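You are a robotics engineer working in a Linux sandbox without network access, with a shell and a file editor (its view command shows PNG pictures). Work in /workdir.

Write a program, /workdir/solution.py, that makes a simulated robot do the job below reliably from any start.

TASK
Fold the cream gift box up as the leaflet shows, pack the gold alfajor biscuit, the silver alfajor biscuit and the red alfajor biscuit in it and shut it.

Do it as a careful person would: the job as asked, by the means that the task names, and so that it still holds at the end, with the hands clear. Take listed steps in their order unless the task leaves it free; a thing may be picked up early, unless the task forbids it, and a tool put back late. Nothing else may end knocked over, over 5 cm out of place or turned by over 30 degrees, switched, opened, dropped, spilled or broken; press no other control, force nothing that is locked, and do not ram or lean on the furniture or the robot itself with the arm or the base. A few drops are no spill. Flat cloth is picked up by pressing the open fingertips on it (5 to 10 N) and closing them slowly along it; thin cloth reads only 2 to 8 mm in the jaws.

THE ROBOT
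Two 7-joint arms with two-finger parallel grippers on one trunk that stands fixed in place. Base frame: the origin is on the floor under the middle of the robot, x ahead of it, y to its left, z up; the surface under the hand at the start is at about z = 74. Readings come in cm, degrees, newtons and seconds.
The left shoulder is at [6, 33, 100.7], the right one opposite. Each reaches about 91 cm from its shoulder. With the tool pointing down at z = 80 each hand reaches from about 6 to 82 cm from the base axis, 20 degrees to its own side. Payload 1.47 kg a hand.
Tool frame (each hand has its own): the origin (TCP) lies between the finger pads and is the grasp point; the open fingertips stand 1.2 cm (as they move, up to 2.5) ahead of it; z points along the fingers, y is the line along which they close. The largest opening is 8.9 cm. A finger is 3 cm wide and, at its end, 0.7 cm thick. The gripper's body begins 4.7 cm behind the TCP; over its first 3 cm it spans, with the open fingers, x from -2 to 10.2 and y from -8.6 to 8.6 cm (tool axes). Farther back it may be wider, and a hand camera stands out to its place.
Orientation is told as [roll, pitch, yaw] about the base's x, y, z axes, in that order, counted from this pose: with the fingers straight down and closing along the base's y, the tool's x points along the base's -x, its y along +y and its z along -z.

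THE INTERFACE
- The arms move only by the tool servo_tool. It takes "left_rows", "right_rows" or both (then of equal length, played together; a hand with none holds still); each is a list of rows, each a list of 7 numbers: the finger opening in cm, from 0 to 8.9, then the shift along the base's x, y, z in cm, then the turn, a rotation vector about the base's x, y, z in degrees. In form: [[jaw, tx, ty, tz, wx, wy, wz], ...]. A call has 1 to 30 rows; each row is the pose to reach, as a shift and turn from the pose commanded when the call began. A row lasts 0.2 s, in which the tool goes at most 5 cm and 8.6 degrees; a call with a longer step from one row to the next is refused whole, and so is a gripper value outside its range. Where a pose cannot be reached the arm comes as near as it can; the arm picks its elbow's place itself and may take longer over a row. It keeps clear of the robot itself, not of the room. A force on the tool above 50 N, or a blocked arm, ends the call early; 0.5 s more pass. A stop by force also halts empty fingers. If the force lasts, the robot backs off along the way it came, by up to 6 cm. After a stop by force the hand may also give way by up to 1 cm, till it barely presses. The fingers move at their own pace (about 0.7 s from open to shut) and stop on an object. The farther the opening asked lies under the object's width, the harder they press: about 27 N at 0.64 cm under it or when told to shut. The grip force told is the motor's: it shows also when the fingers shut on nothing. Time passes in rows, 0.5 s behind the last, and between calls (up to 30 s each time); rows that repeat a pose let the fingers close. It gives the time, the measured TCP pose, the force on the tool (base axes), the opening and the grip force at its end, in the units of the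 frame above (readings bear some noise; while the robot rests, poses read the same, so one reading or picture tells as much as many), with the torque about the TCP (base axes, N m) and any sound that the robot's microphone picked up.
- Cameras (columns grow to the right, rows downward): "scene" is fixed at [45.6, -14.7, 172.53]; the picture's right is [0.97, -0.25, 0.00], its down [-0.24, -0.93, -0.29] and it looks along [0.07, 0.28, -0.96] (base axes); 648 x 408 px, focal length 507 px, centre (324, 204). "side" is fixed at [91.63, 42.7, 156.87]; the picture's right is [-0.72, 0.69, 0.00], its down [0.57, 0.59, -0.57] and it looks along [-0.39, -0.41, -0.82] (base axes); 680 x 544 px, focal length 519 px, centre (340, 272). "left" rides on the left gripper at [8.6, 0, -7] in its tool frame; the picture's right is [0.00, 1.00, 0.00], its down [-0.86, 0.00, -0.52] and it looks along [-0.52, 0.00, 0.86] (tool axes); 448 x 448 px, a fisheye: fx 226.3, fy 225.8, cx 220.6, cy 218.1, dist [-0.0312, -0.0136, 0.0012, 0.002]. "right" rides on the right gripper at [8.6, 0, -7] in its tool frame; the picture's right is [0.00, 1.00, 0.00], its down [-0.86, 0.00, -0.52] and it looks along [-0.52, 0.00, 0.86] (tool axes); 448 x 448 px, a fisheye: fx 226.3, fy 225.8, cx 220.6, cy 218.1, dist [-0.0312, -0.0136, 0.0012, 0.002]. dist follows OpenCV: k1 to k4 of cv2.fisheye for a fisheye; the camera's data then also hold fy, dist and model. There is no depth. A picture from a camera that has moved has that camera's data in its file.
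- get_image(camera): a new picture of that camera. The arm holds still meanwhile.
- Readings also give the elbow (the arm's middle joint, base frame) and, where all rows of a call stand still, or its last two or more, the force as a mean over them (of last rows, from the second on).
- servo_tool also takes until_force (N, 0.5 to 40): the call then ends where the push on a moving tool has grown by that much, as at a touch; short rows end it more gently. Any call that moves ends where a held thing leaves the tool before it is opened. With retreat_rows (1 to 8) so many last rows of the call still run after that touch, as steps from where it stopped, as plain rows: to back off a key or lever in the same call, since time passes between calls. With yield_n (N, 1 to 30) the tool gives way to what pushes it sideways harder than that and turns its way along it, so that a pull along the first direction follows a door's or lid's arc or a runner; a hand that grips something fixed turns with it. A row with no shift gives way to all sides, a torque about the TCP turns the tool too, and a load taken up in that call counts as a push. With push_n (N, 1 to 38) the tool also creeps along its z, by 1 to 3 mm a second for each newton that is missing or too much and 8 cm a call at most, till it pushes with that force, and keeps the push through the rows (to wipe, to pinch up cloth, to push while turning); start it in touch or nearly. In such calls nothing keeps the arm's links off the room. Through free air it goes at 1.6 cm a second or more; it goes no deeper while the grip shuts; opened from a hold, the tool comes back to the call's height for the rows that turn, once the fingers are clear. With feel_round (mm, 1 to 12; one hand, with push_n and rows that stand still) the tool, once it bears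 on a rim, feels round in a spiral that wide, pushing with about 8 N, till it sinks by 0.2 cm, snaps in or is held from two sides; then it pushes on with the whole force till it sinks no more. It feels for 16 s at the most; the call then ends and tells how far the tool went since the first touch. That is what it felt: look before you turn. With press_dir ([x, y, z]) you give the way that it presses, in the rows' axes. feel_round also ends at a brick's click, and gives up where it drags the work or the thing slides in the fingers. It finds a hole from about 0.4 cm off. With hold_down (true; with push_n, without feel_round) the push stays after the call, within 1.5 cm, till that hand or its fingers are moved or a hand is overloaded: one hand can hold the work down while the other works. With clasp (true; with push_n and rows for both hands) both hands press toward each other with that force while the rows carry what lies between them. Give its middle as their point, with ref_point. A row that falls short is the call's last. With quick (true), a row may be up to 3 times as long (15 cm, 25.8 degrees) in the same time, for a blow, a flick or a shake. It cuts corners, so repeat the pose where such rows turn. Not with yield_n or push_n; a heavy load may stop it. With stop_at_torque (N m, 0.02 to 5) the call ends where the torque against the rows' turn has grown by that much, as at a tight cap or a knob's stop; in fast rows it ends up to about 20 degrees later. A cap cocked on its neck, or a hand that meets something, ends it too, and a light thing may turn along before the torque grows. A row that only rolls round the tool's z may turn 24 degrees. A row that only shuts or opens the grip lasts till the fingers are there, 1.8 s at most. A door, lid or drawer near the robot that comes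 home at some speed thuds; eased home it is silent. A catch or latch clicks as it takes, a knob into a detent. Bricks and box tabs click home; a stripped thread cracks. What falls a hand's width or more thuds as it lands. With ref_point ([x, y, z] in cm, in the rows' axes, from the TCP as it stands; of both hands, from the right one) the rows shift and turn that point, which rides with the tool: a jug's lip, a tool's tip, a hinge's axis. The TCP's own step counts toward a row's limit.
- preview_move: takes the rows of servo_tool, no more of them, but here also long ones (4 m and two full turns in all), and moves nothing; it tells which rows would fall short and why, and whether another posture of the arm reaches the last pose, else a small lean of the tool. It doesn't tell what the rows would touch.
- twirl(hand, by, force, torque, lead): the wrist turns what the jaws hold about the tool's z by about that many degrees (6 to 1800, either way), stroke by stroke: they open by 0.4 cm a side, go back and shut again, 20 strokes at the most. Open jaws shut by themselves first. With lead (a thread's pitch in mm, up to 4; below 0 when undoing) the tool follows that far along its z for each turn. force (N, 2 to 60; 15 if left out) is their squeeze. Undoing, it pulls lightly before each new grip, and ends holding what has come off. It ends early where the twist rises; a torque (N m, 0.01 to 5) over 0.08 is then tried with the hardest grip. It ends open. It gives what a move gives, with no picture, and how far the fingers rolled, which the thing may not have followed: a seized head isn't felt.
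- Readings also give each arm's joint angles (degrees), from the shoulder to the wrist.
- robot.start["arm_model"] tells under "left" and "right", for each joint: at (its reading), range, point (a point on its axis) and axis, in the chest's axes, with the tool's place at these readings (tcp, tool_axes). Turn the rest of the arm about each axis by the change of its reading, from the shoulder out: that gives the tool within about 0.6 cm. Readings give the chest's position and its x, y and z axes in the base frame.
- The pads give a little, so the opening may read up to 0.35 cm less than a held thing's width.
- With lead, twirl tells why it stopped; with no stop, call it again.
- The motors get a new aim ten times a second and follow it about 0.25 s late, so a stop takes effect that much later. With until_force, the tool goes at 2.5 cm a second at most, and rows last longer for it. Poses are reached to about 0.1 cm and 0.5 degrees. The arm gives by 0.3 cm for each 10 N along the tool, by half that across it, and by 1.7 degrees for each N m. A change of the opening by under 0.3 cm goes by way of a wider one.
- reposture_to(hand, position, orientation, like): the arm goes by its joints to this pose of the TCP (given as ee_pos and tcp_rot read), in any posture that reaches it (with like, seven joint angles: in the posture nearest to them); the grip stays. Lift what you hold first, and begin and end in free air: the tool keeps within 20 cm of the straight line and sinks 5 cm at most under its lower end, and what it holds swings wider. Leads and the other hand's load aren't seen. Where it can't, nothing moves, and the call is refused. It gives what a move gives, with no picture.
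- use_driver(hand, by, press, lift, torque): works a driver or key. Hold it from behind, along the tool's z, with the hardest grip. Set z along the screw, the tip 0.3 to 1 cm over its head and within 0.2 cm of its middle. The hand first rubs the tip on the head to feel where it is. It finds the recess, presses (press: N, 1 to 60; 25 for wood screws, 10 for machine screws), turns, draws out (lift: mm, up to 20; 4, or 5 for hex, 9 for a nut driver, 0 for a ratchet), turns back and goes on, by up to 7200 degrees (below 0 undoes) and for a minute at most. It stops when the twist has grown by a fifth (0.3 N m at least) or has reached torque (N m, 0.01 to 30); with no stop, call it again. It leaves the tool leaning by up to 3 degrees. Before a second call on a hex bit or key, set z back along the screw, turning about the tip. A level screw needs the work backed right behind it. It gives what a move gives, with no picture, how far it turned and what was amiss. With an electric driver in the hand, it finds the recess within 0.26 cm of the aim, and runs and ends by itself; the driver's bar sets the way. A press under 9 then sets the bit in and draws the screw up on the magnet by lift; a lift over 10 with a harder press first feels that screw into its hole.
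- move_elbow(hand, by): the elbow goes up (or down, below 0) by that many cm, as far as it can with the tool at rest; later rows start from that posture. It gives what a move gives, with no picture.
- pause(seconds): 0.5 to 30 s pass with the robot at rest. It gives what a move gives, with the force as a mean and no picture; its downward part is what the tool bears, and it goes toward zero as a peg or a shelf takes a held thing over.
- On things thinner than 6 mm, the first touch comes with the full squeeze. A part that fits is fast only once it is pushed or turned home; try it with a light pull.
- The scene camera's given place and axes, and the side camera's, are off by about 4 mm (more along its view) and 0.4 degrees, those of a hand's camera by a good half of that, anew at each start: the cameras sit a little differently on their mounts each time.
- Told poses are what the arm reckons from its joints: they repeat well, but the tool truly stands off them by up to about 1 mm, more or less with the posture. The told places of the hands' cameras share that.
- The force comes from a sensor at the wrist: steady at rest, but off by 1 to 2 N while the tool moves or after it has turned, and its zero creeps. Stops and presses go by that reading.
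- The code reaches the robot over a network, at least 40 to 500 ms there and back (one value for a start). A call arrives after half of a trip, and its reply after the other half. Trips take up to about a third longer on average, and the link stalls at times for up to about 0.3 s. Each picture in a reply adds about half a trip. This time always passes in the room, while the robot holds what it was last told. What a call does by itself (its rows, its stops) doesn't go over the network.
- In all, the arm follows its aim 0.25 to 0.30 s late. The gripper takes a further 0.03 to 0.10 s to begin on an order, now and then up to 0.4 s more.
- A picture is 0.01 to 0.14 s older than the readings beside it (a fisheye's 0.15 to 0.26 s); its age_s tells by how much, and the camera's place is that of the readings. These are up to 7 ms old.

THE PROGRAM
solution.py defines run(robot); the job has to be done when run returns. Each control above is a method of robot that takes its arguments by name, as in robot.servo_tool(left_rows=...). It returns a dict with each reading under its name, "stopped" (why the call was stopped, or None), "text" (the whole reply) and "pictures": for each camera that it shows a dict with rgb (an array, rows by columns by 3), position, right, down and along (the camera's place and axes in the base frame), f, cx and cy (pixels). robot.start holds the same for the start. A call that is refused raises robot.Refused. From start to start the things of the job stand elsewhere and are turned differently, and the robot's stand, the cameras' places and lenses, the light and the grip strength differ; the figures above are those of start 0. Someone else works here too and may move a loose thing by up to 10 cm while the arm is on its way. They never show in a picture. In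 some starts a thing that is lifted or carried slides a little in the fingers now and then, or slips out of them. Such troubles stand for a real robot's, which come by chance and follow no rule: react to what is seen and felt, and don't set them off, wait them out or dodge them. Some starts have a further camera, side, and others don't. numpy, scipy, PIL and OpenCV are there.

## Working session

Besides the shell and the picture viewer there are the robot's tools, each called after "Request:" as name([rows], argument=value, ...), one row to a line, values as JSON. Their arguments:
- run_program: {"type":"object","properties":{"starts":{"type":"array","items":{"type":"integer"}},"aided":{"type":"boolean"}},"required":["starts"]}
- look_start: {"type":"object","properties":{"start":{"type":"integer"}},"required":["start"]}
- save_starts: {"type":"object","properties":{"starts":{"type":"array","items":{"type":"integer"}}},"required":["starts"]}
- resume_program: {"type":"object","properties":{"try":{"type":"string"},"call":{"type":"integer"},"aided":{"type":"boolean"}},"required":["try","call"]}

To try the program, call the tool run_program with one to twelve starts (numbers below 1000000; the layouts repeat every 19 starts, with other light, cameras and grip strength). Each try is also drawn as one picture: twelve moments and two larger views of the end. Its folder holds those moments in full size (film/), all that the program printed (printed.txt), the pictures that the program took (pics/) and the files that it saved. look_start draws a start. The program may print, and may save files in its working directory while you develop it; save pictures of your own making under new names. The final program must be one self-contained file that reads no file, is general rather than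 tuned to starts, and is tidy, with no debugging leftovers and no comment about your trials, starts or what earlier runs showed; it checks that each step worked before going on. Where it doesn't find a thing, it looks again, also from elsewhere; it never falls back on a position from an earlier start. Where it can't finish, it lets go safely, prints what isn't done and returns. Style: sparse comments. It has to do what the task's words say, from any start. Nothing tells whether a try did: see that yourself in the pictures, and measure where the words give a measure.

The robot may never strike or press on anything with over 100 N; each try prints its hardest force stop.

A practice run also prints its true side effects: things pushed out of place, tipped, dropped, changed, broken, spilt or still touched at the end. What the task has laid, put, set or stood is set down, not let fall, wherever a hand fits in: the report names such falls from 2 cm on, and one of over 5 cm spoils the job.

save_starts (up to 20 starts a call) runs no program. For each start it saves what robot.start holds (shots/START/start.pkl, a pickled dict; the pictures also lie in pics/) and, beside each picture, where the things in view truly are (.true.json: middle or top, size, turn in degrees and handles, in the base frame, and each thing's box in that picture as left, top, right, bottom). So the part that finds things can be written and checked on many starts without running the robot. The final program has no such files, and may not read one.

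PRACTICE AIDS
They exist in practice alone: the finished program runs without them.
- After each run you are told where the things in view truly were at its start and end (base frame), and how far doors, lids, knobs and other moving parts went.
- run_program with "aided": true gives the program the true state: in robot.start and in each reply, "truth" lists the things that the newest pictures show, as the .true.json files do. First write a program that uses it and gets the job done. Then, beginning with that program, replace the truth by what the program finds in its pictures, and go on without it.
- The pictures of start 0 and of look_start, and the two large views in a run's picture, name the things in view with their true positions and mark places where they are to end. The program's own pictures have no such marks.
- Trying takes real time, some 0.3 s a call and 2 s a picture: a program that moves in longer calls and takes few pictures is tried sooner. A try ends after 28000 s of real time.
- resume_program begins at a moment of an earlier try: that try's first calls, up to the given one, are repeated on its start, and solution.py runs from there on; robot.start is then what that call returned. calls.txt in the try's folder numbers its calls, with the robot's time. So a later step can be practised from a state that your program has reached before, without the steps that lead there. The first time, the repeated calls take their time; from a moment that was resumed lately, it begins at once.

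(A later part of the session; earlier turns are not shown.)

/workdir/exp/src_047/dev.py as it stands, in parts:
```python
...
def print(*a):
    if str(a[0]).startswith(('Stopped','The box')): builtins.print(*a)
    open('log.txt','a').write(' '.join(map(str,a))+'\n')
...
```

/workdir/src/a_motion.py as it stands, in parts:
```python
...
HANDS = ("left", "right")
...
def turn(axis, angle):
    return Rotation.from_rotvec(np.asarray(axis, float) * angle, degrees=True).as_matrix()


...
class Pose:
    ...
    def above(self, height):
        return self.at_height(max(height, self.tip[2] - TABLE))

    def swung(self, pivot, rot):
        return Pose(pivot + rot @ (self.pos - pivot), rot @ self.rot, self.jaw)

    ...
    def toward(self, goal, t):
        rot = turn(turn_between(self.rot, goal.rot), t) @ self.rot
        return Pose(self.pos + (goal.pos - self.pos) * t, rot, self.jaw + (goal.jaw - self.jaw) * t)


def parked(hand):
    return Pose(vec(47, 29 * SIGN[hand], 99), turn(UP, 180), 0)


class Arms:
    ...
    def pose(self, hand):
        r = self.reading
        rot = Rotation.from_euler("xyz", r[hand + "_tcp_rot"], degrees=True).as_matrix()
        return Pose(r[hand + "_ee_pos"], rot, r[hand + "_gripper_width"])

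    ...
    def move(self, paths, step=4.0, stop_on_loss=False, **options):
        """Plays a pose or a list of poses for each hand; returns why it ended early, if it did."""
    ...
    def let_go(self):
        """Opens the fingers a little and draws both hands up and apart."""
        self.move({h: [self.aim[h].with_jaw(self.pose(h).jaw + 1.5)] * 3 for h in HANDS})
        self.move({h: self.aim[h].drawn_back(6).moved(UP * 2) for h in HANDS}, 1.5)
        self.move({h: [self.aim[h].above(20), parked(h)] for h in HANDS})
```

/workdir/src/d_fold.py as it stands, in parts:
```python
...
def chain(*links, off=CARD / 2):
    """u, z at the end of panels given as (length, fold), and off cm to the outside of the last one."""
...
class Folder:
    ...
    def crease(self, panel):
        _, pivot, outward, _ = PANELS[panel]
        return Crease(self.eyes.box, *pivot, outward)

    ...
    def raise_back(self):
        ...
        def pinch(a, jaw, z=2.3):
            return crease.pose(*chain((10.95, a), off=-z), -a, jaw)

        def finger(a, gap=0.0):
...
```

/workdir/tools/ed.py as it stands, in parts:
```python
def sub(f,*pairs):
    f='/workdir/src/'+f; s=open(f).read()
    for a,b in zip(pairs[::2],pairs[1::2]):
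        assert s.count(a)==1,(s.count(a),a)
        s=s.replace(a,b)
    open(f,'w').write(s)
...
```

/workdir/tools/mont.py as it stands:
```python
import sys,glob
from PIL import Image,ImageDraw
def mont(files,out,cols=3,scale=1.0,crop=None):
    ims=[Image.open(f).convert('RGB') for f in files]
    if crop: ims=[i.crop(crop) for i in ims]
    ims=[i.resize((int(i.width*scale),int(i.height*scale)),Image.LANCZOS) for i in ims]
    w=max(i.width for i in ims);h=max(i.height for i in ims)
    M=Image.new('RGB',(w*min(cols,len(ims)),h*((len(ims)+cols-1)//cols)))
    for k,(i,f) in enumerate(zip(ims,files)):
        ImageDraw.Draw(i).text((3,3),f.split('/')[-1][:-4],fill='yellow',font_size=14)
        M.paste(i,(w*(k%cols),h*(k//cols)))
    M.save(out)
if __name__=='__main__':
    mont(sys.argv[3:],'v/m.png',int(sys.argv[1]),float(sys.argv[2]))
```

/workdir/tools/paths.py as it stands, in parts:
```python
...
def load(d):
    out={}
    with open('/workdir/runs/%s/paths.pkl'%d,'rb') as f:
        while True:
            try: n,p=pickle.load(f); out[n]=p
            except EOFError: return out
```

```bash
cd /workdir; cp -r src exp/src_059; python3 tools/sum.py 059; grep -n "##\|==" runs/059_start42/log.txt | cut -c1-200 | tail -30; tail -45 runs/059_start42/log.txt | cut -c1-260
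```

```text
Wed Dec 23 06:12:28 2026
059_start27 looks 1 5 2 2 3 1 5 4 2 qmin 0.88 bare [0.002, 0.003] err [0.16, 0.11]  back wall=85.6/87 lid=93.1/93 flap=88.8/86 DONE
059_start34 looks 1 4 2 2 3 1 5 4 2 qmin 0.88 bare [0.001, 0.004] err [0.11, 0.16]  back wall=85.9/87 lid=91.8/93 flap=88.8/86 DONE
    464 ## hunt silver
059_start36 looks 1 7 2 2 3 1 5 3 2 qmin 0.71 bare [0.003, 0.005] err [0.33, 0.16]  back wall=82.9/87 lid=94.0/94 flap=88.8/86 DONE
059_start38 looks 1 4 2 2 3 1 5 4 2 qmin 0.88 bare [0.0, 0.004] err [0.23, 0.2]  back wall=84.8/87 lid=93.2/93 flap=88.8/86 DONE
    484 ## hunt silver
059_start39 looks 2 4 2 2 3 1 5 4 2 qmin 0.84 bare [0.0, 0.004] err [0.18, 0.12]  back wall=83.7/87 lid=94.0/93 flap=88.8/86 DONE
    454 ## hunt gold
059_start40 looks 1 4 2 2 3 1 5 4 2 qmin 0.74 bare [0.0, 0.004] err [0.31, 0.2]  back wall=86.0/87 lid=93.7/93 flap=88.0/87 DONE
059_start41 looks 1 5 2 2 3 1 5 3 2 qmin 0.77 bare [0.0, 0.005] err [0.18, 0.17]  back wall=83.8/87 lid=92.8/93 flap=88.8/87 DONE
059_start42 looks 1 4 2 2 3 5 qmin 0.42 bare [0.0, 0.0] err [0.2, 0.37]  tipped=-1.7/0 back wall=1.0/8 NOT DONE
    280 ! ['right hand out of reach, approached as far as the arm can: row 10 (row 10: the arm is stretched; short by 0.3 cm and 1.0 degrees)']
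    280 ## FAILED a move ended early (out of reach)
    282 ! ['right hand out of reach, approached as far as the arm can: row 1 (row 1: the arm is stretched; short by 0.7 cm and 0.0 degrees)']
    283 ! ['right hand out of reach, approached as far as the arm can: row 2 (row 2: the arm is stretched; short by 1.8 cm and 0.0 degrees)']
    308 ! ['right hand out of reach, approached as far as the arm can: row 10 (row 10: the arm is stretched; short by 0.5 cm and 2.0 degrees)']
    308 ## FAILED a move ended early (out of reach)
    310 ! ['right hand out of reach, approached as far as the arm can: row 1 (row 1: the arm is stretched; short by 0.8 cm and 0.0 degrees)']
    311 ! ['right hand out of reach, approached as far as the arm can: row 2 (row 2: the arm is stretched; short by 2.6 cm and 0.0 degrees)']
    312 ! ['stopped in row 13 (right hand): the arm was blocked; the commanded pose is now the measured one']
    312 ## FAILED a move ended early (stopped in row 13 (right hand): the arm was blocked; the commanded pose is now the measured one)
    332 ! ['right hand out of reach, approached as far as the arm can: row 10 (row 10: the arm is stretched; short by 0.5 cm and 2.0 degrees)']
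    332 ## FAILED a move ended early (out of reach)
    334 ! ['right hand out of reach, approached as far as the arm can: row 1 (row 1: the arm is stretched; short by 0.8 cm and 0.0 degrees)']
    335 ! ['right hand out of reach, approached as far as the arm can: row 2 (row 2: the arm is stretched; short by 2.7 cm and 0.0 degrees)']
059_start43 looks 1 4 2 2 3 1 5 4 2 qmin 0.64 bare [0.004, 0.004] err [0.15, 0.15]  back wall=85.3/87 lid=93.9/93 flap=88.8/87 DONE
    532 ## hunt red
059_start44 looks 1 7 2 2 3 1 5 3 2 qmin 0.68 bare [0.002, 0.005] err [0.13, 0.23]  back wall=82.3/87 lid=94.7/93 flap=88.8/87 DONE
059_start45 looks 1 4 2 2 3 1 5 3 2 qmin 0.81 bare [0.0, 0.003] err [0.17, 0.15]  back wall=85.2/87 lid=91.6/93 flap=87.6/87 DONE
    499 ## hunt red
059_start46 looks 1 5 2 2 3 1 5 3 2 qmin 0.88 bare [0.001, 0.003] err [0.27, 0.14]  back wall=85.7/87 lid=91.4/93 flap=88.7/86 DONE
2:## 1 step 0 finding the things
5:== 13 fit q0.91 err(0.34 0.20 -0.2) x=61.5 y=-2.2 angle=-6.2
9:## 13 step 1 laying the blank square
11:== 17 fit q0.90 err(0.28 0.12 -0.5) x=61.5 y=-2.3 angle=-6.5
26:== 37 fit q0.91 err(0.28 0.13 -0.5) x=61.5 y=-2.3 angle=-6.5
45:== 66 fit q0.93 err(0.23 0.17 0.3) x=56.9 y=0.6 angle=-0.7
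48:== 74 fit q0.94 err(0.08 0.25 0.4) x=56.8 y=0.6 angle=-0.6 [-0.03  0.3  -0.36  0.04 -0.11  0.08] [-0.05  0.04  0.06  0.28 -0.08  0.03]
49:## 74 step 2 folding the sides up
72:== 104 fit q0.94 err(0.15 0.23 0.4) x=56.8 y=0.6 angle=-0.6 left side=82.9/81
93:== 132 fit q0.92 err(0.20 0.21 0.6) x=56.8 y=0.6 angle=-0.4 right side=83.9/82
94:## 132 step 3 turning the ears in
113:== 158 fit q0.94 err(0.15 0.20 0.5) x=56.8 y=0.7 angle=-0.5 right side=76.5/76 right front ear=84.8/84 right back ear=82.0/82
132:== 184 fit q0.95 err(0.14 0.25 0.5) x=56.7 y=0.8 angle=-0.5 left side=77.3/77 left front ear=82.5/84 left back ear=87.3/84
133:## 184 step 4 folding and locking the front wall
150:== 205 fit q0.91 err(0.04 0.32 0.1) x=60.5 y=-3.3 angle=90.1
199:== 263 fit q0.93 err(0.03 0.37 0.4) x=60.7 y=-3.3 angle=90.4 front wall=88.0/89 wall top=66.5/89 inner wall=90.0/90 left side=91.7/89 right side=90.0
200:== 263 fit q0.93 err(0.04 0.34 0.4) x=60.7 y=-3.4 angle=90.4
201:## 263 step 5 folding the back wall
215:## FAILED a move ended early (out of reach)
222:== 287 fit q0.42 err(-0.11 -0.03 -0.3) x=60.5 y=-3.1 angle=89.7 tipped=-2.9/0 back wall=28.0/9
224:== 291 fit q0.91 err(0.01 0.20 0.1) x=60.6 y=-2.9 angle=90.1 tipped=0.6/0 back wall=8.4/9
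238:## FAILED a move ended early (out of reach)
246:## FAILED a move ended early (stopped in row 13 (right hand): the arm was blocked; the commanded pose is now the measured one)
247:== 315 fit q0.64 err(0.05 0.10 0.8) x=60.5 y=-2.6 angle=89.8 tipped=-2.0/0 back wall=8.0/8
261:## FAILED a move ended early (out of reach)
269:## FAILED a move ended early (out of reach)
270:== 339 fit q0.94 err(0.07 -0.04 0.2) x=60.5 y=-2.4 angle=89.2 tipped=-1.5/0 back wall=1.6/8
284:## FAILED a move ended early (out of reach)
292:## FAILED a move ended early (out of reach)
293:== 363 fit q0.90 err(0.09 -0.10 -0.1) x=60.4 y=-2.3 angle=88.9 tipped=-1.7/0 back wall=1.0/8
328 537s bear_down L(60.4 5.4 0.46 w0.0) Fl(-2 0 11) Fr(-1 0 -1) box[60.4, -2.6, 74.9] 89/8
329 538s press L(60.4 5.3 0.45 w0.0) Fl(-5 3 20) Fr(-1 0 -1)
330 539s raise_back Fl(-6 3 20) R(60.4 -7.9 2.44 w4.0) Fr(-1 0 -1) LS=89 RS=89
331 541s raise_back Fl(-5 2 20) R(60.3 -7.8 2.07 w1.2) Fr(1 5 -1) box[60.4, -2.7, 74.9] 89/5 BW=2 L=3
332 544s raise_back Fl(-4 2 21) R(60.2 -4.6 8.92 w1.0) Fr(7 -3 -6) box[60.4, -1.3, 78.9] 89/42 BW=30 IW=95 L=12 RBE=82
   ! ['right hand out of reach, approached as far as the arm can: row 10 (row 10: the arm is stretched; short by 0.5 cm and 2.0 degrees)']
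## FAILED a move ended early (out of reach)
333 547s let_go L(60.5 5.2 0.90 w1.5) Fl(-1 2 4) R(60.3 -4.7 8.93 w2.5) box[60.4, -2.5, 74.8] 89/7 BW=7 IW=94 RBE=81 WT=85
334 548s let_go L(60.3 6.1 0.31 w1.5) Fl(-1 -1 3) R(60.2 -4.0 9.54 w2.5) Fr(-1 1 -0) box[60.4, -2.4, 74.8] 89/7
   ! ['right hand out of reach, approached as far as the arm can: row 1 (row 1: the arm is stretched; short by 0.8 cm and 0.0 degrees)']
335 550s let_go L(60.3 6.1 7.54 w1.5) R(60.0 -4.1 12.03 w2.5) Fr(-1 1 -0) box[60.4, -2.4, 74.1] 89/0 BW=8
   ! ['right hand out of reach, approached as far as the arm can: row 2 (row 2: the arm is stretched; short by 2.7 cm and 0.0 degrees)']
336 551s pair L(60.3 6.2 7.60 w0.0) R(59.8 -4.1 14.96 w0.0) Fr(-1 0 -0) LS=89
   ! ['right hand out of reach, approached as far as the arm can: row 1 (row 1: the arm is stretched; short by 1.1 cm and 0.0 degrees)']
## FAILED a move ended early (out of reach)
== 339 fit q0.94 err(0.07 -0.04 0.2) x=60.5 y=-2.4 angle=89.2 tipped=-1.5/0 back wall=1.6/8
  b gold None
  b silver None
  b red None
344 564s approach L(60.6 5.5 14.01 w0.0) R(60.4 -7.7 14.02 w4.0) Fr(-1 0 -1) LFE=90 RFE=90 RS=89
  bare 0.000
348 568s approach L(60.6 5.5 1.50 w0.0) R(60.4 -7.8 7.14 w4.0) Fr(-1 0 -1)
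  bare 0.000
352 571s bear_down L(60.5 5.6 0.45 w0.0) Fl(-2 2 12) Fr(-1 0 -1) box[60.4, -2.3, 74.9] 89/8
353 572s press L(60.5 5.5 0.45 w0.0) Fl(-5 4 19) Fr(-1 0 -1)
354 573s raise_back Fl(-5 4 19) R(60.4 -7.7 2.48 w4.0) Fr(-1 0 -1) LS=89 RS=89
355 575s raise_back Fl(-5 2 19) R(60.2 -7.6 2.05 w1.2) Fr(-0 4 -1) box[60.3, -2.5, 74.8] 89/5 BW=2 L=2
356 578s raise_back Fl(-4 2 19) R(60.3 -4.5 8.84 w1.0) Fr(7 -3 -5) box[60.3, -1.1, 78.8] 88/42 BW=30 IW=96 L=12 RBE=82 RS=88 WT=84
   ! ['right hand out of reach, approached as far as the arm can: row 10 (row 10: the arm is stretched; short by 0.7 cm and 3.0 degrees)']
## FAILED a move ended early (out of reach)
357 581s let_go L(60.6 5.3 0.81 w1.5) Fl(-1 1 3) R(60.3 -4.6 8.87 w2.5) Fr(-1 0 -1) box[60.3, -2.4, 74.8] 89/7 BW=7 RBE=81 WT=83
358 582s let_go L(60.4 6.2 0.33 w1.5) Fl(-0 -1 3) R(60.3 -3.9 9.41 w2.5) Fr(-2 0 -1) box[60.3, -2.2, 74.8] 89/7
   ! ['right hand out of reach, approached as far as the arm can: row 1 (row 1: the arm is stretched; short by 0.8 cm and 0.0 degrees)']
359 583s let_go L(60.3 6.3 7.58 w1.5) R(60.1 -3.9 11.98 w2.5) box[60.3, -2.2, 74.1] 89/0 BW=8
   ! ['right hand out of reach, approached as far as the arm can: row 2 (row 2: the arm is stretched; short by 2.7 cm and 0.0 degrees)']
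360 585s pair L(60.3 6.3 7.68 w0.0) Fl(-1 1 0) R(59.9 -4.0 15.00 w0.0) Fr(-1 0 -1) LS=89
   ! ['right hand out of reach, approached as far as the arm can: row 1 (row 1: the arm is stretched; short by 1.0 cm and 0.0 degrees)']
## FAILED a move ended early (out of reach)
== 363 fit q0.90 err(0.09 -0.10 -0.1) x=60.4 y=-2.3 angle=88.9 tipped=-1.7/0 back wall=1.0/8
364 588s let_go L(60.3 6.3 7.63 w1.5) Fl(-1 1 0) R(59.9 -4.1 14.94 w1.5) Fr(-1 1 -1)
365 589s let_go L(60.4 7.0 8.64 w1.5) R(59.8 -3.8 15.54 w1.5) Fr(-1 1 -1)
   ! ['right hand out of reach, approached as far as the arm can: row 1 (row 1: the arm is stretched; short by 0.7 cm and 0.0 degrees)']
366 590s let_go L(60.4 7.1 11.78 w1.5) Fl(-1 1 -0) R(59.6 -3.8 16.72 w1.5) Fr(-1 0 -1) LFE=90
   ! ['right hand out of reach, approached as far as the arm can: row 1 (row 1: the arm is stretched; short by 1.0 cm and 0.0 degrees)']
Stopped while folding the back wall: a move ended early (out of reach). Not done: folding the back wall, folding the lid's flap and wings, packing the biscuits, shutting the lid.
```

```bash
cd /workdir && cat > tools/reach.py <<'P'
import sys,glob,pickle,ast,collections,numpy as np
from scipy.spatial.transform import Rotation as R
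for run in sys.argv[1:]:
  for d in sorted(glob.glob('runs/%s*'%run)):
    try: S=pickle.load(open(d+'/state1.pkl','rb'))
    except Exception as e: continue
    names={}
    J=[ast.literal_eval(l) for l in open(d+'/joints.txt')]
    for j in J: names[j[0]]=j[1]
    f=open(d+'/paths.pkl','rb'); best=collections.defaultdict(float)
    while True:
        try: n,P=pickle.load(f)
        except EOFError: break
        for h,s in (('left',1),('right',-1)):
            for pos,rot,jaw in P[h]:
                w=pos+rot@np.array([0,0,1.])*27
                k=(names.get(n,'?'),h[0]); best[k]=max(best[k],np.linalg.norm(w-np.array([6,33*s,100.7])))
    j4=collections.defaultdict(float)
    for j in J:
        j4[(j[1],'l')]=max(j4[(j[1],'l')],j[2][3]); j4[(j[1],'r')]=max(j4[(j[1],'r')],j[6][3])
    top=sorted(best,key=best.get,reverse=True)[:5]
    print(d[5:],'edge',S['table']['edge'],'mid',S['middle'][:2],' '.join('%s.%s %.1f/%.0f'%(k[0],k[1],best[k],j4[k]) for k in top))
P
python3 tools/reach.py 059 047 040 037
```

```text
059_start27 edge 33.5 mid [54.  1.] raise_back.r 68.3/123 pair.r 66.4/150 slide_blank.r 63.8/138 approach.r 63.2/134 pair.l 63.0/146
059_start34 edge 33.5 mid [54.  1.] approach.l 68.6/132 raise_back.r 68.4/122 bear_down.l 67.8/125 press.l 67.6/130 slide_blank.l 67.2/139
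059_start36 edge 43.5 mid [55.5  1. ] fetch.l 69.4/127 raise_back.r 69.2/119 pair.r 67.5/147 approach.l 67.0/129 bear_down.l 66.2/122
059_start38 edge 38.5 mid [54.  1.] raise_back.r 68.4/122 pair.r 63.6/150 approach.r 63.3/124 pair.l 63.0/146 approach.l 62.8/132
059_start39 edge 38.5 mid [54.  1.] fetch.l 69.3/146 raise_back.r 68.3/122 pair.r 63.9/150 fetch.r 63.8/130 approach.r 63.4/123
059_start40 edge 33.5 mid [54.  1.] raise_back.r 68.4/122 pair.r 63.7/150 approach.r 63.4/126 pair.l 63.2/147 approach.l 63.0/132
059_start41 edge 43.5 mid [55.5  1. ] fetch.l 69.7/126 raise_back.r 69.4/118 pair.l 67.4/144 approach.r 67.0/123 bear_down.r 66.3/122
059_start42 edge 48.5 mid [60.5  1. ] let_go.r 76.2/24 raise_back.r 73.8/92 take_posture.r 73.4/146 pair.r 73.0/146 fetch.l 67.4/87
059_start43 edge 38.5 mid [54.  1.] raise_back.r 68.3/123 approach.r 66.6/123 bear_down.r 65.8/122 press.r 65.6/122 slide_blank.r 65.2/122
059_start44 edge 43.0 mid [55.  1.] raise_back.r 68.8/120 pair.l 68.2/144 approach.r 68.0/123 bear_down.r 67.2/122 press.r 67.0/122
059_start45 edge 38.0 mid [54.  1.] raise_back.r 68.3/122 pair.r 66.6/150 slide_blank.r 64.1/110 approach.r 63.2/126 pair.l 62.9/147
059_start46 edge 33.0 mid [54.  1.] raise_back.r 68.1/123 pair.r 66.2/150 slide_blank.r 63.7/138 approach.r 63.4/134 pair.l 63.1/146
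047_start0 edge 38.5 mid [54.  1.] raise_back.r 68.6/121 pair.r 63.4/150 approach.r 63.2/124 pair.l 62.9/147 approach.l 62.7/133
047_start19 edge 38.0 mid [54.  1.] raise_back.r 68.3/123 pair.r 63.5/150 approach.r 63.3/124 pair.l 63.1/146 approach.l 62.9/132
047_start20 edge 38.0 mid [54.  1.] fetch.l 69.5/137 raise_back.r 68.4/123 pair.r 63.9/150 fetch.r 63.9/130 approach.r 63.2/123
047_start23 edge 48.0 mid [60.  1.] raise_back.r 72.6/109 fetch.l 67.2/123 fetch.r 64.5/135 pair.l 64.3/143 pair.r 64.2/142
047_start27 edge 33.5 mid [54.  1.] raise_back.r 68.9/122 pair.r 66.4/150 slide_blank.r 63.9/138 approach.r 63.3/134 pair.l 62.9/146
047_start28 edge 43.0 mid [55.  1.] raise_back.r 68.9/121 fetch.l 66.0/134 pair.r 65.8/148 approach.l 64.1/130 pair.l 63.3/145
047_start29 edge 38.0 mid [54.  1.] approach.l 68.7/132 raise_back.r 68.3/122 bear_down.l 67.9/126 press.l 67.8/127 slide_blank.l 67.3/137
047_start30 edge 43.0 mid [55.  1.] fetch.l 69.3/127 raise_back.r 68.9/119 fetch.r 65.5/140 pair.l 64.7/145 pair.r 63.5/148
047_start32 edge 38.5 mid [54.  1.] raise_back.r 68.3/122 pair.r 66.7/150 slide_blank.r 64.2/135 approach.r 63.3/129 pair.l 63.1/146
047_start33 edge 43.0 mid [55.  1.] approach.r 69.8/123 raise_back.r 69.1/119 bear_down.r 69.1/119 press.r 68.9/119 slide_blank.r 68.4/120
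047_start36 edge 43.5 mid [55.5  1. ] fetch.l 69.4/127 pair.r 67.5/136 approach.l 67.0/123 bear_down.l 66.2/123 press.l 66.1/124
040_start1 edge 38.0 mid [54.  1.] fetch.l 69.7/137 raise_back.r 68.4/122 pair.r 63.9/150 fetch.r 63.8/129 approach.r 63.5/123
040_start10 edge 38.0 mid [54.  1.] fetch.l 70.3/129 approach.l 68.8/132 raise_back.r 68.4/122 bear_down.l 68.0/125 press.l 67.9/127
040_start11 edge 43.5 mid [55.5  1. ] raise_back.r 69.4/118 fetch.r 69.4/135 fetch.l 69.3/126 pair.l 64.7/144 pair.r 63.7/147
040_start12 edge 38.0 mid [54.  1.] raise_back.r 68.4/122 pair.r 66.7/150 slide_blank.r 64.1/138 approach.r 63.3/149 pair.l 63.0/146
040_start14 edge 43.5 mid [55.5  1. ] fetch.l 70.1/130 approach.r 69.7/123 raise_back.r 69.4/119 bear_down.r 69.0/120 press.r 68.8/120
040_start16 edge 33.5 mid [54.  1.] raise_back.r 68.3/122 pair.l 63.8/147 pair.r 63.7/150 fetch.l 63.6/146 approach.r 63.4/127
040_start17 edge 43.0 mid [55.  1.] approach.l 69.8/130 fetch.r 69.6/127 fetch.l 69.5/129 raise_back.r 69.1/119 bear_down.l 69.1/121
040_start18 edge 38.0 mid [54.  1.] raise_back.r 68.3/123 pair.r 63.5/150 approach.r 63.3/124 pair.l 63.0/146 fetch.l 63.0/140
040_start3 edge 43.5 mid [55.5  1. ] fetch.l 69.9/126 raise_back.r 69.3/118 pair.l 67.4/144 approach.r 67.4/123 bear_down.r 66.6/122
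040_start5 edge 38.0 mid [54.  1.] raise_back.r 68.3/123 approach.r 66.3/123 bear_down.r 65.6/122 press.r 65.6/122 slide_blank.r 64.5/122
040_start6 edge 43.0 mid [55.  1.] raise_back.r 69.1/119 pair.l 68.4/144 approach.r 68.0/123 bear_down.r 67.3/122 press.r 67.1/122Traceback (most recent call last):
  File "/workdir/tools/reach.py", line 8, in <module>
    J=[ast.literal_eval(l) for l in open(d+'/joints.txt')]
                                    ~~~~^^^^^^^^^^^^^^^^^
FileNotFoundError: [Errno 2] No such file or directory: 'runs/037_start1/joints.txt'
```

```bash
cd /workdir && python3 - <<'P'
exec(open('tools/ed.py').read())
sub('d_fold.py','''            return crease.pose(*chain((10.95, a), off=-z), -a, jaw)
''','''            pose = crease.pose(*chain((10.95, a), off=-z), -a, jaw)
            return pose.swung(pose.tip, turn(pose.rot[:, 1], 12))  # a lean toward the robot saves reach
''')
sub('a_motion.py','''        self.move({h: [self.aim[h].above(20), parked(h)] for h in HANDS})
''','''        if self.move({h: [self.aim[h].above(20), parked(h)] for h in HANDS}):  # a stretched arm cannot rise straight
            self.move({h: [self.aim[h].toward(parked(h), 0.4).above(14), parked(h)] for h in HANDS}, 2)
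''')
P
for s in 34 38 39 43 45; do echo "--- $s"; n=$(grep -n "## hunt" runs/059_start$s/log.txt | head -1 | cut -d: -f1); sed -n "$((n-14)),$((n+4))p" runs/059_start$s/log.txt | cut -c1-150; done
```

```text
--- 34
447 930s fetch L(47.0 29.0 22.48 w0.0) w0.00 g21.1 R(44.4 -34.8 7.91 w8.0) Fr(6 -2 -2)
  b silver [ 43.95 -34.91] [-0.15 -0.11]
  bare 0.000
452 935s fetch R(44.0 -34.9 5.92 w8.0) Fr(6 -2 -2)
453 938s fetch R(44.0 -34.9 0.87 w8.0)
454 940s fetch R(44.0 -34.9 0.21 w5.0) w4.96 g0.1
455 946s fetch R(49.9 -4.8 3.01 w5.0) w4.96 g0.1 BW=42
456 949s fetch R(49.9 -4.8 0.47 w5.0) w4.96 g0.0
457 951s fetch R(49.9 -4.8 0.68 w6.2)
458 953s fetch R(49.9 -4.9 7.75 w6.2)
  b silver None
461 958s sight R(44.0 -4.8 16.05 w6.2) LS=90
  b silver None
464 962s sight R(49.9 -4.8 7.75 w6.2) LBE=86
## hunt silver
465 967s pair L(49.8 22.0 24.81 w0.0) R(49.8 -22.0 24.91 w0.0) Fr(2 -1 -0) LLW=94 LS=90 LF=55
  b silver [ 42.07 -43.8 ] [0.07 0.  ]
469 972s pair L(47.7 11.6 21.23 w0.0) R(47.7 -9.6 21.28 w0.0) Fr(2 -0 -1) FW=89 IW=91
== 472 fit q0.96 err(-0.07 0.03 0.1) x=49.6 y=0.9 angle=0.1
--- 38
467 814s fetch L(47.0 29.0 22.48 w0.0) w0.00 g22.6 R(50.4 -29.9 7.80 w8.0) Fr(1 0 1)
  b silver [ 50.5  -30.14] [ 0.1  -0.14]
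  bare 0.000
472 818s fetch R(50.6 -30.2 5.93 w8.0) BW=42
473 820s fetch R(50.5 -30.2 0.96 w8.0)
474 822s fetch R(50.5 -30.2 0.24 w4.9) w4.88 g0.1
475 827s fetch R(49.9 -4.8 2.97 w4.9) w4.88 g0.0 FW=89
476 830s fetch R(49.9 -4.9 0.46 w4.9) w4.88 g0.0
477 831s fetch R(49.9 -4.9 0.71 w6.2)
478 832s fetch R(49.9 -4.9 7.71 w6.2)
  b silver None
481 836s sight R(43.9 -4.9 16.02 w6.2) LS=90
  b silver None
484 840s sight R(50.0 -4.8 7.74 w6.2) LBE=86
## hunt silver
485 844s pair L(49.8 22.0 24.79 w0.0) R(49.8 -22.0 24.87 w0.0) LLW=94 LS=90 LF=54
  b silver [ 58.02 -33.94] [0.12 0.06]
489 848s pair L(47.7 11.5 21.21 w0.0) Fl(-1 1 -0) R(47.7 -9.6 21.30 w0.0) FW=89 IW=90
== 492 fit q0.97 err(0.05 -0.04 -0.3) x=49.7 y=1.0 angle=-0.3
--- 39
437 771s fetch L(47.2 32.5 7.84 w8.0) Fl(-1 1 0) R(47.0 -29.0 22.55 w0.0) w0.00 g17.5
  b gold [46.73 32.54] [-0.17 -0.06]
  bare 0.000
442 774s fetch L(46.6 32.5 5.86 w8.0) Fl(-2 1 1)
443 777s fetch L(46.7 32.6 0.86 w8.0)
444 778s fetch L(46.7 32.6 0.15 w5.0) w4.95 g0.1
445 784s fetch L(50.0 0.9 2.96 w5.0) w4.95 g0.1 BW=42
446 786s fetch L(50.0 0.9 0.41 w5.0) w4.95 g0.1
447 788s fetch L(50.0 0.9 0.64 w6.2)
448 789s fetch L(50.0 1.0 7.68 w6.2)
  b gold None
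451 793s sight L(44.0 0.9 15.96 w6.2)
  b gold None
454 797s sight L(50.0 0.9 7.70 w6.2)
## hunt gold
455 800s pair L(49.7 22.0 24.82 w0.0) R(49.8 -22.0 24.84 w0.0) LLW=95 LF=54 RLW=94
  b gold [42.33 27.53] [0.03 0.03]
459 804s pair L(47.8 11.5 21.24 w0.0) R(47.8 -9.6 21.28 w0.0) Fr(-2 0 -0) FW=89 IW=92
== 462 fit q0.97 err(0.03 -0.05 0.2) x=49.7 y=0.9 angle=0.2
--- 43
516 875s fetch L(50.8 40.7 7.89 w8.0) R(47.0 -29.0 22.55 w0.0) w0.00 g22.5
  b red [50.97 40.87] [ 0.07 -0.13]
  bare 0.000
521 878s fetch L(51.0 40.8 5.89 w8.0)
522 880s fetch L(51.0 40.8 0.87 w8.0)
523 882s fetch L(51.0 40.8 0.19 w5.2) w5.15 g4.7
524 884s fetch L(50.5 29.9 2.72 w4.9) w4.93 g0.0 Fl(0 -1 0) BW=42
   ! ['stopped in row 10 (left hand): the held thing left the tool; the commanded pose is now the measured one']
525 886s fetch L(50.5 30.1 2.89 w6.2)
526 887s fetch L(50.5 30.1 7.65 w6.2)
  b red None
529 891s sight L(44.5 29.9 16.08 w6.2) RBE=85 RFE=90
  b red None
532 894s sight L(50.5 29.8 7.72 w6.2) BW=42
## hunt red
533 899s pair L(49.7 22.0 24.85 w0.0) R(49.7 -21.9 24.81 w0.0) LF=55 RBE=85 RFE=90
  b red None
537 902s pair L(57.4 26.0 27.19 w0.0) R(57.4 -26.0 27.24 w0.0)
  b red None
--- 45
  b red [66.01 31.22] [-0.09 -0.08]
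484 966s fetch L(66.0 31.2 7.93 w8.0) R(47.0 -29.0 22.47 w0.0) w0.00 g22.3 BW=42 LF=55
  b red [65.81 31.29] [-0.29 -0.01]
487 969s fetch L(65.8 31.2 5.95 w8.0)
488 972s fetch L(65.8 31.2 0.90 w8.0)
489 974s fetch L(65.8 31.2 0.18 w4.9) w4.89 g0.0
490 977s fetch L(49.5 22.0 1.39 w4.9) w4.89 g0.1 FW=89 IW=90 WT=89
491 979s fetch L(49.5 22.0 0.15 w4.9) w4.89 g0.1
492 981s fetch L(49.5 22.0 0.41 w6.2)
493 983s fetch L(49.5 22.0 7.71 w6.2)
  b red None
496 987s sight L(43.5 22.0 16.08 w6.2) RLW=94 RS=89
  b red None
499 992s sight L(49.5 22.0 7.76 w6.2) LF=55 RFE=90
## hunt red
500 995s pair L(49.8 22.0 24.88 w0.0) R(49.8 -22.0 24.77 w0.0) RBE=85 RLW=94 RS=89
  b red [60.62 36.87] [-0.08  0.17]
508 1006s fetch L(60.7 36.8 7.91 w8.0) R(47.0 -29.0 22.53 w0.0) w0.00 g22.3
  b red [60.42 36.75] [-0.28  0.05]
```

```bash
cd /workdir && s=43; n=$(grep -n "## hunt" runs/059_start$s/log.txt | head -1 | cut -d: -f1); sed -n "$((n)),$((n+32))p" runs/059_start$s/log.txt | cut -c1-150; grep -n "get_image" runs/059_start43/calls.txt | awk -F: '$1>515 && $1<560' | cut -c1-80; ls runs/059_start43/pics/*.png | tail -32 | head -20
```

```text
## hunt red
533 899s pair L(49.7 22.0 24.85 w0.0) R(49.7 -21.9 24.81 w0.0) LF=55 RBE=85 RFE=90
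  b red None
537 902s pair L(57.4 26.0 27.19 w0.0) R(57.4 -26.0 27.24 w0.0)
  b red None
541 907s pair L(37.8 33.9 22.84 w0.0) R(37.7 -33.9 22.84 w0.0) FW=89 IW=91
  b red [50.87 38.82] [-0.03  0.02]
545 912s pair L(47.8 11.5 21.30 w0.0) R(47.7 -9.6 21.26 w0.0)
== 548 fit q0.97 err(-0.13 -0.10 0.3) x=49.7 y=0.9 angle=0.3
  b gold [49.94  1.29] [-0.26  0.39]
  b silver [49.81 -4.74] [-0.19  0.06]
  b red None
  b gold [49.96  1.26] [-0.24  0.36]
  b silver [49.82 -4.75] [-0.18  0.05]
  b red None
553 924s fetch L(50.9 38.8 7.92 w8.0) R(47.0 -28.9 22.54 w0.0) w0.00 g23.3
  b red [50.92 38.72] [ 0.02 -0.08]
  bare 0.000
558 926s fetch L(50.9 38.6 5.89 w8.0)
559 929s fetch L(51.0 38.8 0.91 w8.0)
560 931s fetch L(51.0 38.8 0.24 w5.1) w5.12 g4.5
561 936s fetch L(49.9 6.7 2.99 w5.1) w5.09 g4.6 BW=42
562 939s fetch L(50.0 6.6 0.57 w5.1) w5.12 g4.6
563 940s fetch L(50.0 6.7 0.68 w6.2)
564 942s fetch L(50.0 6.7 7.69 w6.2)
  b red [49.97  6.68] [-0.03 -0.12]
567 947s pair L(47.8 11.5 21.21 w0.0) R(47.7 -9.6 21.26 w0.0) RLW=95 RS=89
== 570 fit q0.97 err(-0.15 -0.10 0.3) x=49.7 y=0.9 angle=0.3
  b gold [49.98  1.33] [-0.22  0.43]
  b silver [49.81 -4.7 ] [-0.19  0.1 ]
  b red [49.88  6.7 ] [-0.12 -0.1 ]
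## 570 step 8 shutting the lid
  b gold [49.97  1.32] [-0.23  0.42]
518:518 875.9 s get_image
519:519 876.1 s get_image
520:520 876.3 s get_image
528:528 888.3 s get_image
531:531 891.9 s get_image
535:535 899.8 s get_image
536:536 900.0 s get_image
539:539 903.8 s get_image
540:540 904.0 s get_image
543:543 908.2 s get_image
544:544 908.4 s get_image
547:547 913.0 s get_image
548:548 913.2 s get_image
555:555 924.8 s get_image
556:556 925.0 s get_image
557:557 925.2 s get_image
runs/059_start43/pics/566_right.png
runs/059_start43/pics/574_left.png
runs/059_start43/pics/575_left.png
runs/059_start43/pics/576_right.png
runs/059_start43/pics/584_left.png
runs/059_start43/pics/587_left.png
runs/059_start43/pics/591_left.png
runs/059_start43/pics/592_right.png
runs/059_start43/pics/595_left.png
runs/059_start43/pics/596_right.png
runs/059_start43/pics/599_left.png
runs/059_start43/pics/600_right.png
runs/059_start43/pics/603_left.png
runs/059_start43/pics/604_right.png
runs/059_start43/pics/612_left.png
runs/059_start43/pics/613_left.png
runs/059_start43/pics/614_right.png
runs/059_start43/pics/623_left.png
runs/059_start43/pics/626_left.png
runs/059_start43/pics/627_right.png
```

```bash
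cd /workdir && python3 tools/mont.py 4 1.0 runs/059_start43/pics/{574,584,587,591,599,603,612}_left.png
```

```text
(no output)
```

View /workdir/v/m.png

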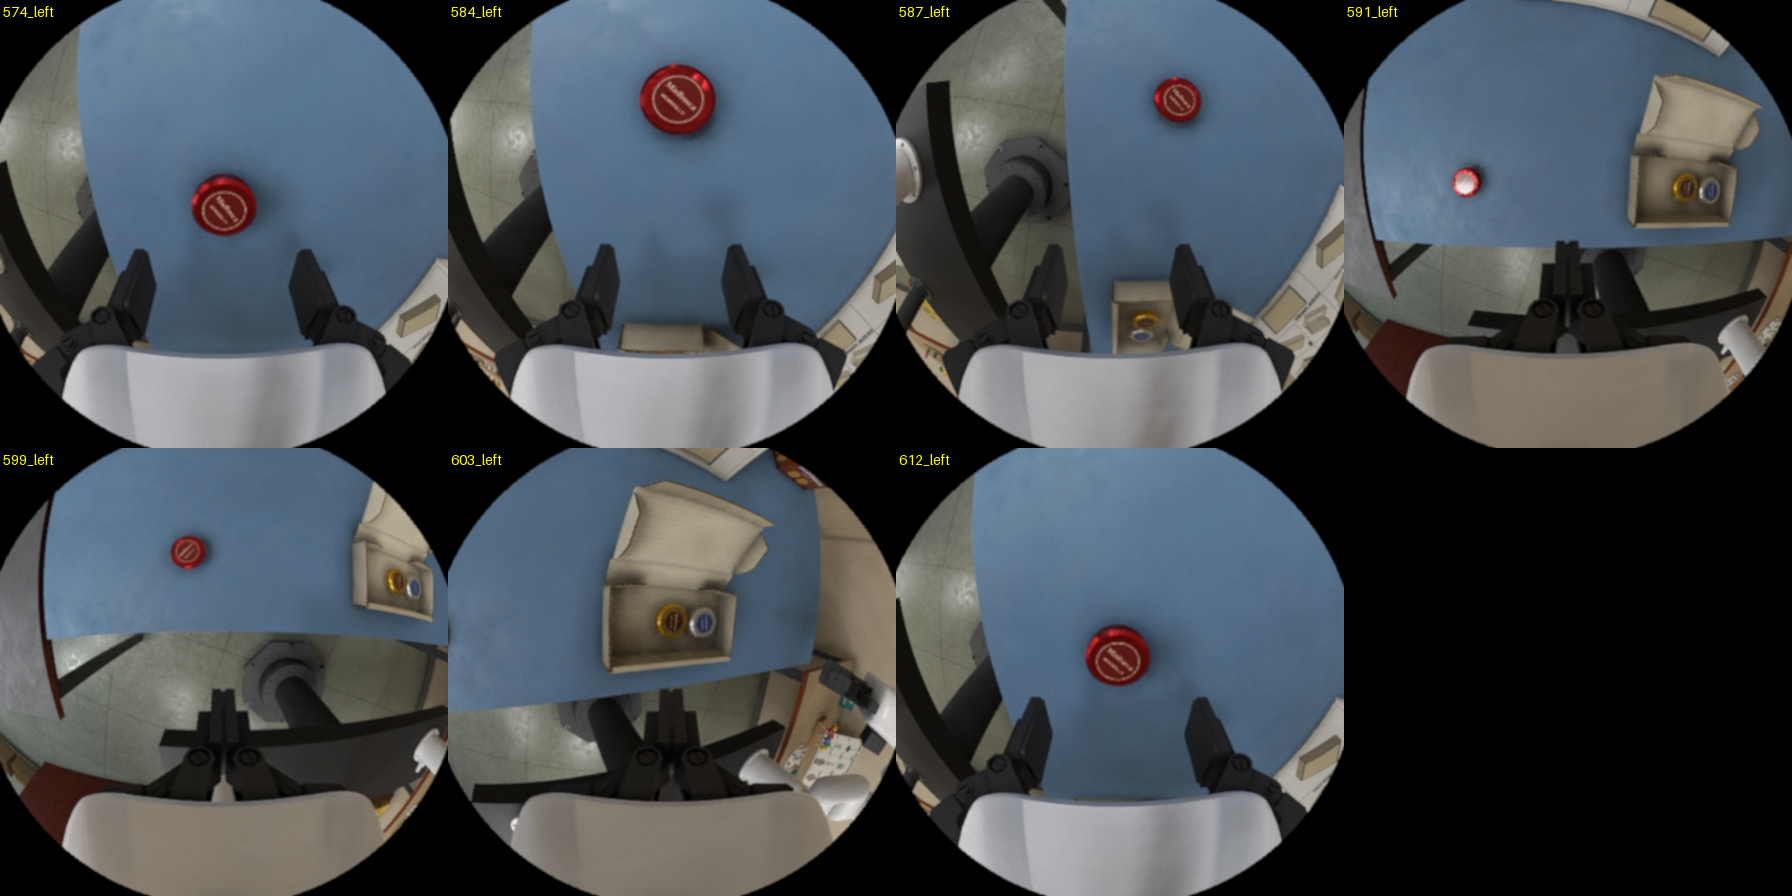

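```bash
cd /workdir && for s in 40 39 41; do echo "-- $s"; awk '/squeeze_wall/{f=1} f' runs/059_start$s/log.txt | grep "WT=\|## .* step\|heard" | cut -c1-170 | tail -22; done
```

```text
-- 40
245 387s squeeze_wall Fl(-0 -1 16) R(54.2 -8.3 1.26 w2.5) Fr(-2 -6 5) FW=91 IW=61 WT=95
246 389s squeeze_wall Fl(-1 0 16) R(54.2 -8.8 1.39 w1.1) Fr(1 -1 4) FW=90 IW=107 LS=88 RS=88 WT=70
247 391s squeeze_wall Fl(-0 0 16) R(54.3 -8.9 1.32 w1.0) Fr(-4 -6 10) FW=91 IW=109 WT=71
248 395s squeeze_wall Fl(-0 0 16) Fr(-2 -6 10) IW=108 WT=72
249 396s squeeze_wall Fl(-0 1 17) R(54.2 -8.9 0.85 w0.9) Fr(-1 -2 4) FW=90 IW=103 WT=77
252 402s bear_down Fl(0 -0 16) R(54.1 -8.5 4.53 w0.0) Fr(-5 -3 24) FW=91 IW=94 LFE=91 LS=89 RFE=91 RS=89 WT=85
   ! ['heard: click, click']
253 405s seat_tabs Fl(0 -0 16) Fr(-5 -2 24) IW=90 WT=89
## 257 step 5 folding the back wall
274 432s raise_back Fl(-3 2 18) R(54.2 -4.7 9.24 w0.9) Fr(-3 -3 1) box[54.1, -2.2, 78.0] 90/42 BW=40 IW=97 LBE=84 L=2 RBE=84 WT=84
276 438s raise_back Fl(-2 2 18) R(54.2 -6.6 9.27 w4.0) box[54.1, -3.4, 75.8] 90/17 BW=17 FW=89 IW=96 LBE=80 RBE=83 WT=83
## 284 step 6 folding the lid's flap and wings
## 420 step 7 packing the biscuits
453 734s fetch R(49.5 -20.0 1.37 w5.2) w5.15 g3.6 FW=89 IW=96 WT=83
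513 819s fetch L(50.0 22.0 1.48 w5.2) w5.15 g4.1 FW=89 IW=96 WT=83
## 540 step 8 shutting the lid
-- 39
254 432s squeeze_wall Fl(-1 2 17) R(54.2 -8.2 1.19 w2.6) Fr(-0 -3 6) IW=58 RFE=90 WT=97
255 434s squeeze_wall Fl(-2 3 18) R(54.2 -8.3 1.34 w1.8) Fr(1 1 5) FW=88 IW=80 LS=89 RS=89 WT=84
256 437s squeeze_wall Fl(-1 2 17) R(54.2 -8.6 1.47 w1.3) Fr(-1 2 8) FW=89 IW=103 LS=88 RS=88 WT=71
258 441s squeeze_wall Fl(-1 2 17) R(54.2 -8.8 1.30 w1.0) Fr(-4 -6 10) FW=91 IW=110 WT=70
259 446s squeeze_wall Fl(-1 2 17) Fr(-3 -6 12) IW=109 WT=72
260 447s squeeze_wall Fl(-2 3 18) R(54.2 -8.8 0.66 w1.0) Fr(-0 -2 4) FW=90 IW=102 WT=78
263 453s bear_down Fl(-1 2 17) R(54.1 -8.3 4.51 w0.0) Fr(-5 -3 26) FW=91 IW=90 LFE=91 LS=89 RFE=91 RS=89 WT=89
   ! ['heard: click, click']
264 456s seat_tabs Fl(-0 2 17) Fr(-5 -3 25) IW=89 WT=90
## 268 step 5 folding the back wall
285 486s raise_back Fl(-5 3 20) R(54.0 -4.6 9.27 w1.0) Fr(0 -5 2) box[54.0, -2.2, 78.1] 90/42 BW=40 IW=92 LBE=84 L=3 RBE=84 WT=89
287 493s raise_back Fl(-4 3 20) R(54.0 -6.4 9.31 w4.0) box[54.0, -3.4, 75.8] 90/17 BW=17 FW=89 LBE=82 RBE=82 WT=87
## 295 step 6 folding the lid's flap and wings
## 432 step 7 packing the biscuits
495 859s fetch R(50.0 -20.0 1.40 w5.2) w5.16 g3.7 FW=89 IW=92 WT=87
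## 560 step 8 shutting the lid
-- 41
273 479s squeeze_wall Fl(1 -1 18) R(55.7 -8.3 1.30 w2.6) Fr(2 -4 2) FW=91 IW=61 LFE=90 RFE=90 WT=95
274 482s squeeze_wall Fl(0 -0 18) R(55.7 -8.8 1.40 w1.1) Fr(3 -4 5) FW=90 IW=106 LS=88 RS=88 WT=70
275 484s squeeze_wall Fl(0 -1 18) R(55.7 -8.9 1.32 w1.0) Fr(1 -7 7) FW=91 IW=109 WT=71
276 488s squeeze_wall Fl(0 -0 18) Fr(1 -6 6) IW=108 WT=72
277 490s squeeze_wall Fl(0 0 18) R(55.6 -8.8 0.74 w0.9) Fr(4 -4 -1) FW=90 IW=104 WT=77
280 495s bear_down Fl(1 -1 18) R(55.5 -8.4 4.54 w0.0) Fr(-1 -4 20) FW=91 IW=93 LFE=91 LS=89 RFE=91 RS=89 WT=86
   ! ['heard: click, click']
281 499s seat_tabs Fl(1 -0 18) Fr(-1 -4 19) box[55.7, -3.5, 74.1] 90/0 IW=90 WT=89
## 285 step 5 folding the back wall
301 526s raise_back Fl(-2 2 20) R(55.6 -8.9 2.40 w1.0) Fr(2 -4 -2) box[55.6, -3.5, 74.2] 90/0 FW=90 IW=91 WT=90
304 536s raise_back Fl(-1 1 20) R(55.6 -6.4 9.24 w4.0) Fr(3 -1 -3) box[55.6, -3.3, 75.8] 90/17 BW=17 FW=89 LBE=82 RBE=83 WT=88
## 312 step 6 folding the lid's flap and wings
## 447 step 7 packing the biscuits
522 931s fetch L(51.5 22.0 1.45 w5.2) w5.16 g4.0 FW=89 WT=88
## 549 step 8 shutting the lid
```

```bash
cd /workdir && for d in runs/0{37,40,46,47,59}_*; do grep -o "WT=[0-9]*" $d/log.txt | tail -1; done | sort | uniq -c; for d in runs/046_start7 runs/059_start40 runs/059_start44; do grep "raise_back" $d/log.txt | cut -c1-170; done
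```

```text
      1 WT=71
      1 WT=81
      1 WT=82
      2 WT=83
      3 WT=86
      6 WT=87
     23 WT=88
      6 WT=89
      1 WT=90
410 740s raise_back Fl(-3 2 21) R(54.0 -8.6 2.52 w4.0) LS=90 RS=89
411 742s raise_back Fl(-2 2 20) R(54.1 -8.9 2.31 w1.0) Fr(2 -3 1) box[54.0, -3.6, 74.2] 90/0 FW=90 IW=97
412 744s raise_back Fl(-3 3 20) R(54.0 -4.5 9.26 w1.0) Fr(-2 -5 3) box[54.0, -2.1, 78.0] 90/42 BW=41 IW=98 LBE=85 LS=89 L=2 RBE=84
413 748s raise_back Fl(-2 2 20) Fr(-0 -3 2) BW=42
414 752s raise_back Fl(-2 1 20) R(54.0 -6.2 9.23 w4.0) box[54.0, -3.3, 75.9] 90/18 BW=18 FW=89 LBE=83 RBE=81 WT=81
415 755s raise_back Fl(-2 2 20) R(54.1 -11.9 0.33 w0.0)
416 761s raise_back Fl(-2 2 21) R(54.0 1.6 9.75 w0.0) Fr(0 -1 0) box[54.0, 2.2, 80.1] 90/92 BW=87 LBE=89 LS=89 L=5 RBE=89 RS=88
417 766s raise_back Fl(-2 2 21) Fr(-0 -1 -0) L=4
418 770s raise_back Fl(-2 2 20) R(54.0 -8.8 6.54 w0.0) box[54.0, -2.0, 78.1] 90/45 BW=45 LBE=85 RBE=85
272 427s raise_back Fl(-3 2 18) R(54.2 -9.0 2.48 w4.0) LS=89 RS=89
273 429s raise_back Fl(-3 2 18) R(54.2 -9.0 2.40 w0.9) Fr(-1 -2 1) box[54.1, -3.6, 74.2] 90/0 FW=90 IW=92
274 432s raise_back Fl(-3 2 18) R(54.2 -4.7 9.24 w0.9) Fr(-3 -3 1) box[54.1, -2.2, 78.0] 90/42 BW=40 IW=97 LBE=84 L=2 RBE=84 WT=84
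275 435s raise_back Fl(-2 2 18) Fr(-3 -3 0) BW=41
276 438s raise_back Fl(-2 2 18) R(54.2 -6.6 9.27 w4.0) box[54.1, -3.4, 75.8] 90/17 BW=17 FW=89 IW=96 LBE=80 RBE=83 WT=83
277 441s raise_back Fl(-3 2 18) R(54.2 -12.2 0.25 w0.0) Fr(0 -0 1)
278 447s raise_back Fl(-3 2 18) R(54.3 1.2 9.77 w0.0) Fr(-0 -1 1) box[54.1, 2.0, 80.0] 90/90 BW=88 LBE=89 LS=89 L=3 RBE=89 RS=89
279 453s raise_back Fl(-3 2 18) Fr(-0 -1 1)
280 456s raise_back Fl(-2 1 18) R(54.2 -9.0 6.48 w0.0) Fr(0 0 1) box[54.1, -2.0, 78.2] 90/45 BW=45 LBE=85 RBE=85
371 704s raise_back Fl(-4 4 21) R(55.0 -8.8 2.47 w4.0) LS=89 RS=89
372 707s raise_back Fl(-4 4 21) R(55.0 -8.8 2.37 w1.0) Fr(2 0 -0) box[55.0, -3.5, 74.2] 90/0 IW=89
373 710s raise_back Fl(-4 3 22) R(55.0 -4.7 9.23 w1.0) Fr(1 -2 0) box[55.0, -2.2, 78.1] 90/41 BW=38 FW=90 LBE=85 L=3 RBE=85
374 714s raise_back Fl(-3 3 21) Fr(2 -2 0) box[55.0, -2.1, 78.1] 90/42 BW=39
375 718s raise_back Fl(-3 2 21) R(55.0 -6.5 9.19 w4.0) box[55.0, -3.3, 75.7] 90/16 BW=16 FW=89 LBE=83 RBE=84 WT=90
376 721s raise_back Fl(-3 2 21) R(55.1 -12.1 0.30 w0.0) box[55.0, -3.4, 75.7] 90/16
377 727s raise_back Fl(-3 2 21) R(55.0 1.4 9.73 w0.0) Fr(-0 -2 -0) box[55.0, 2.1, 80.1] 90/90 BW=87 LBE=89 LS=89 L=4 RBE=89 RS=89
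378 733s raise_back Fl(-3 2 21) box[55.0, 2.1, 80.0] 90/90 BW=88 L=3
379 737s raise_back Fl(-3 2 21) R(55.0 -8.9 6.50 w0.0) box[55.0, -1.9, 78.2] 90/45 BW=45 LBE=85 RBE=86
```

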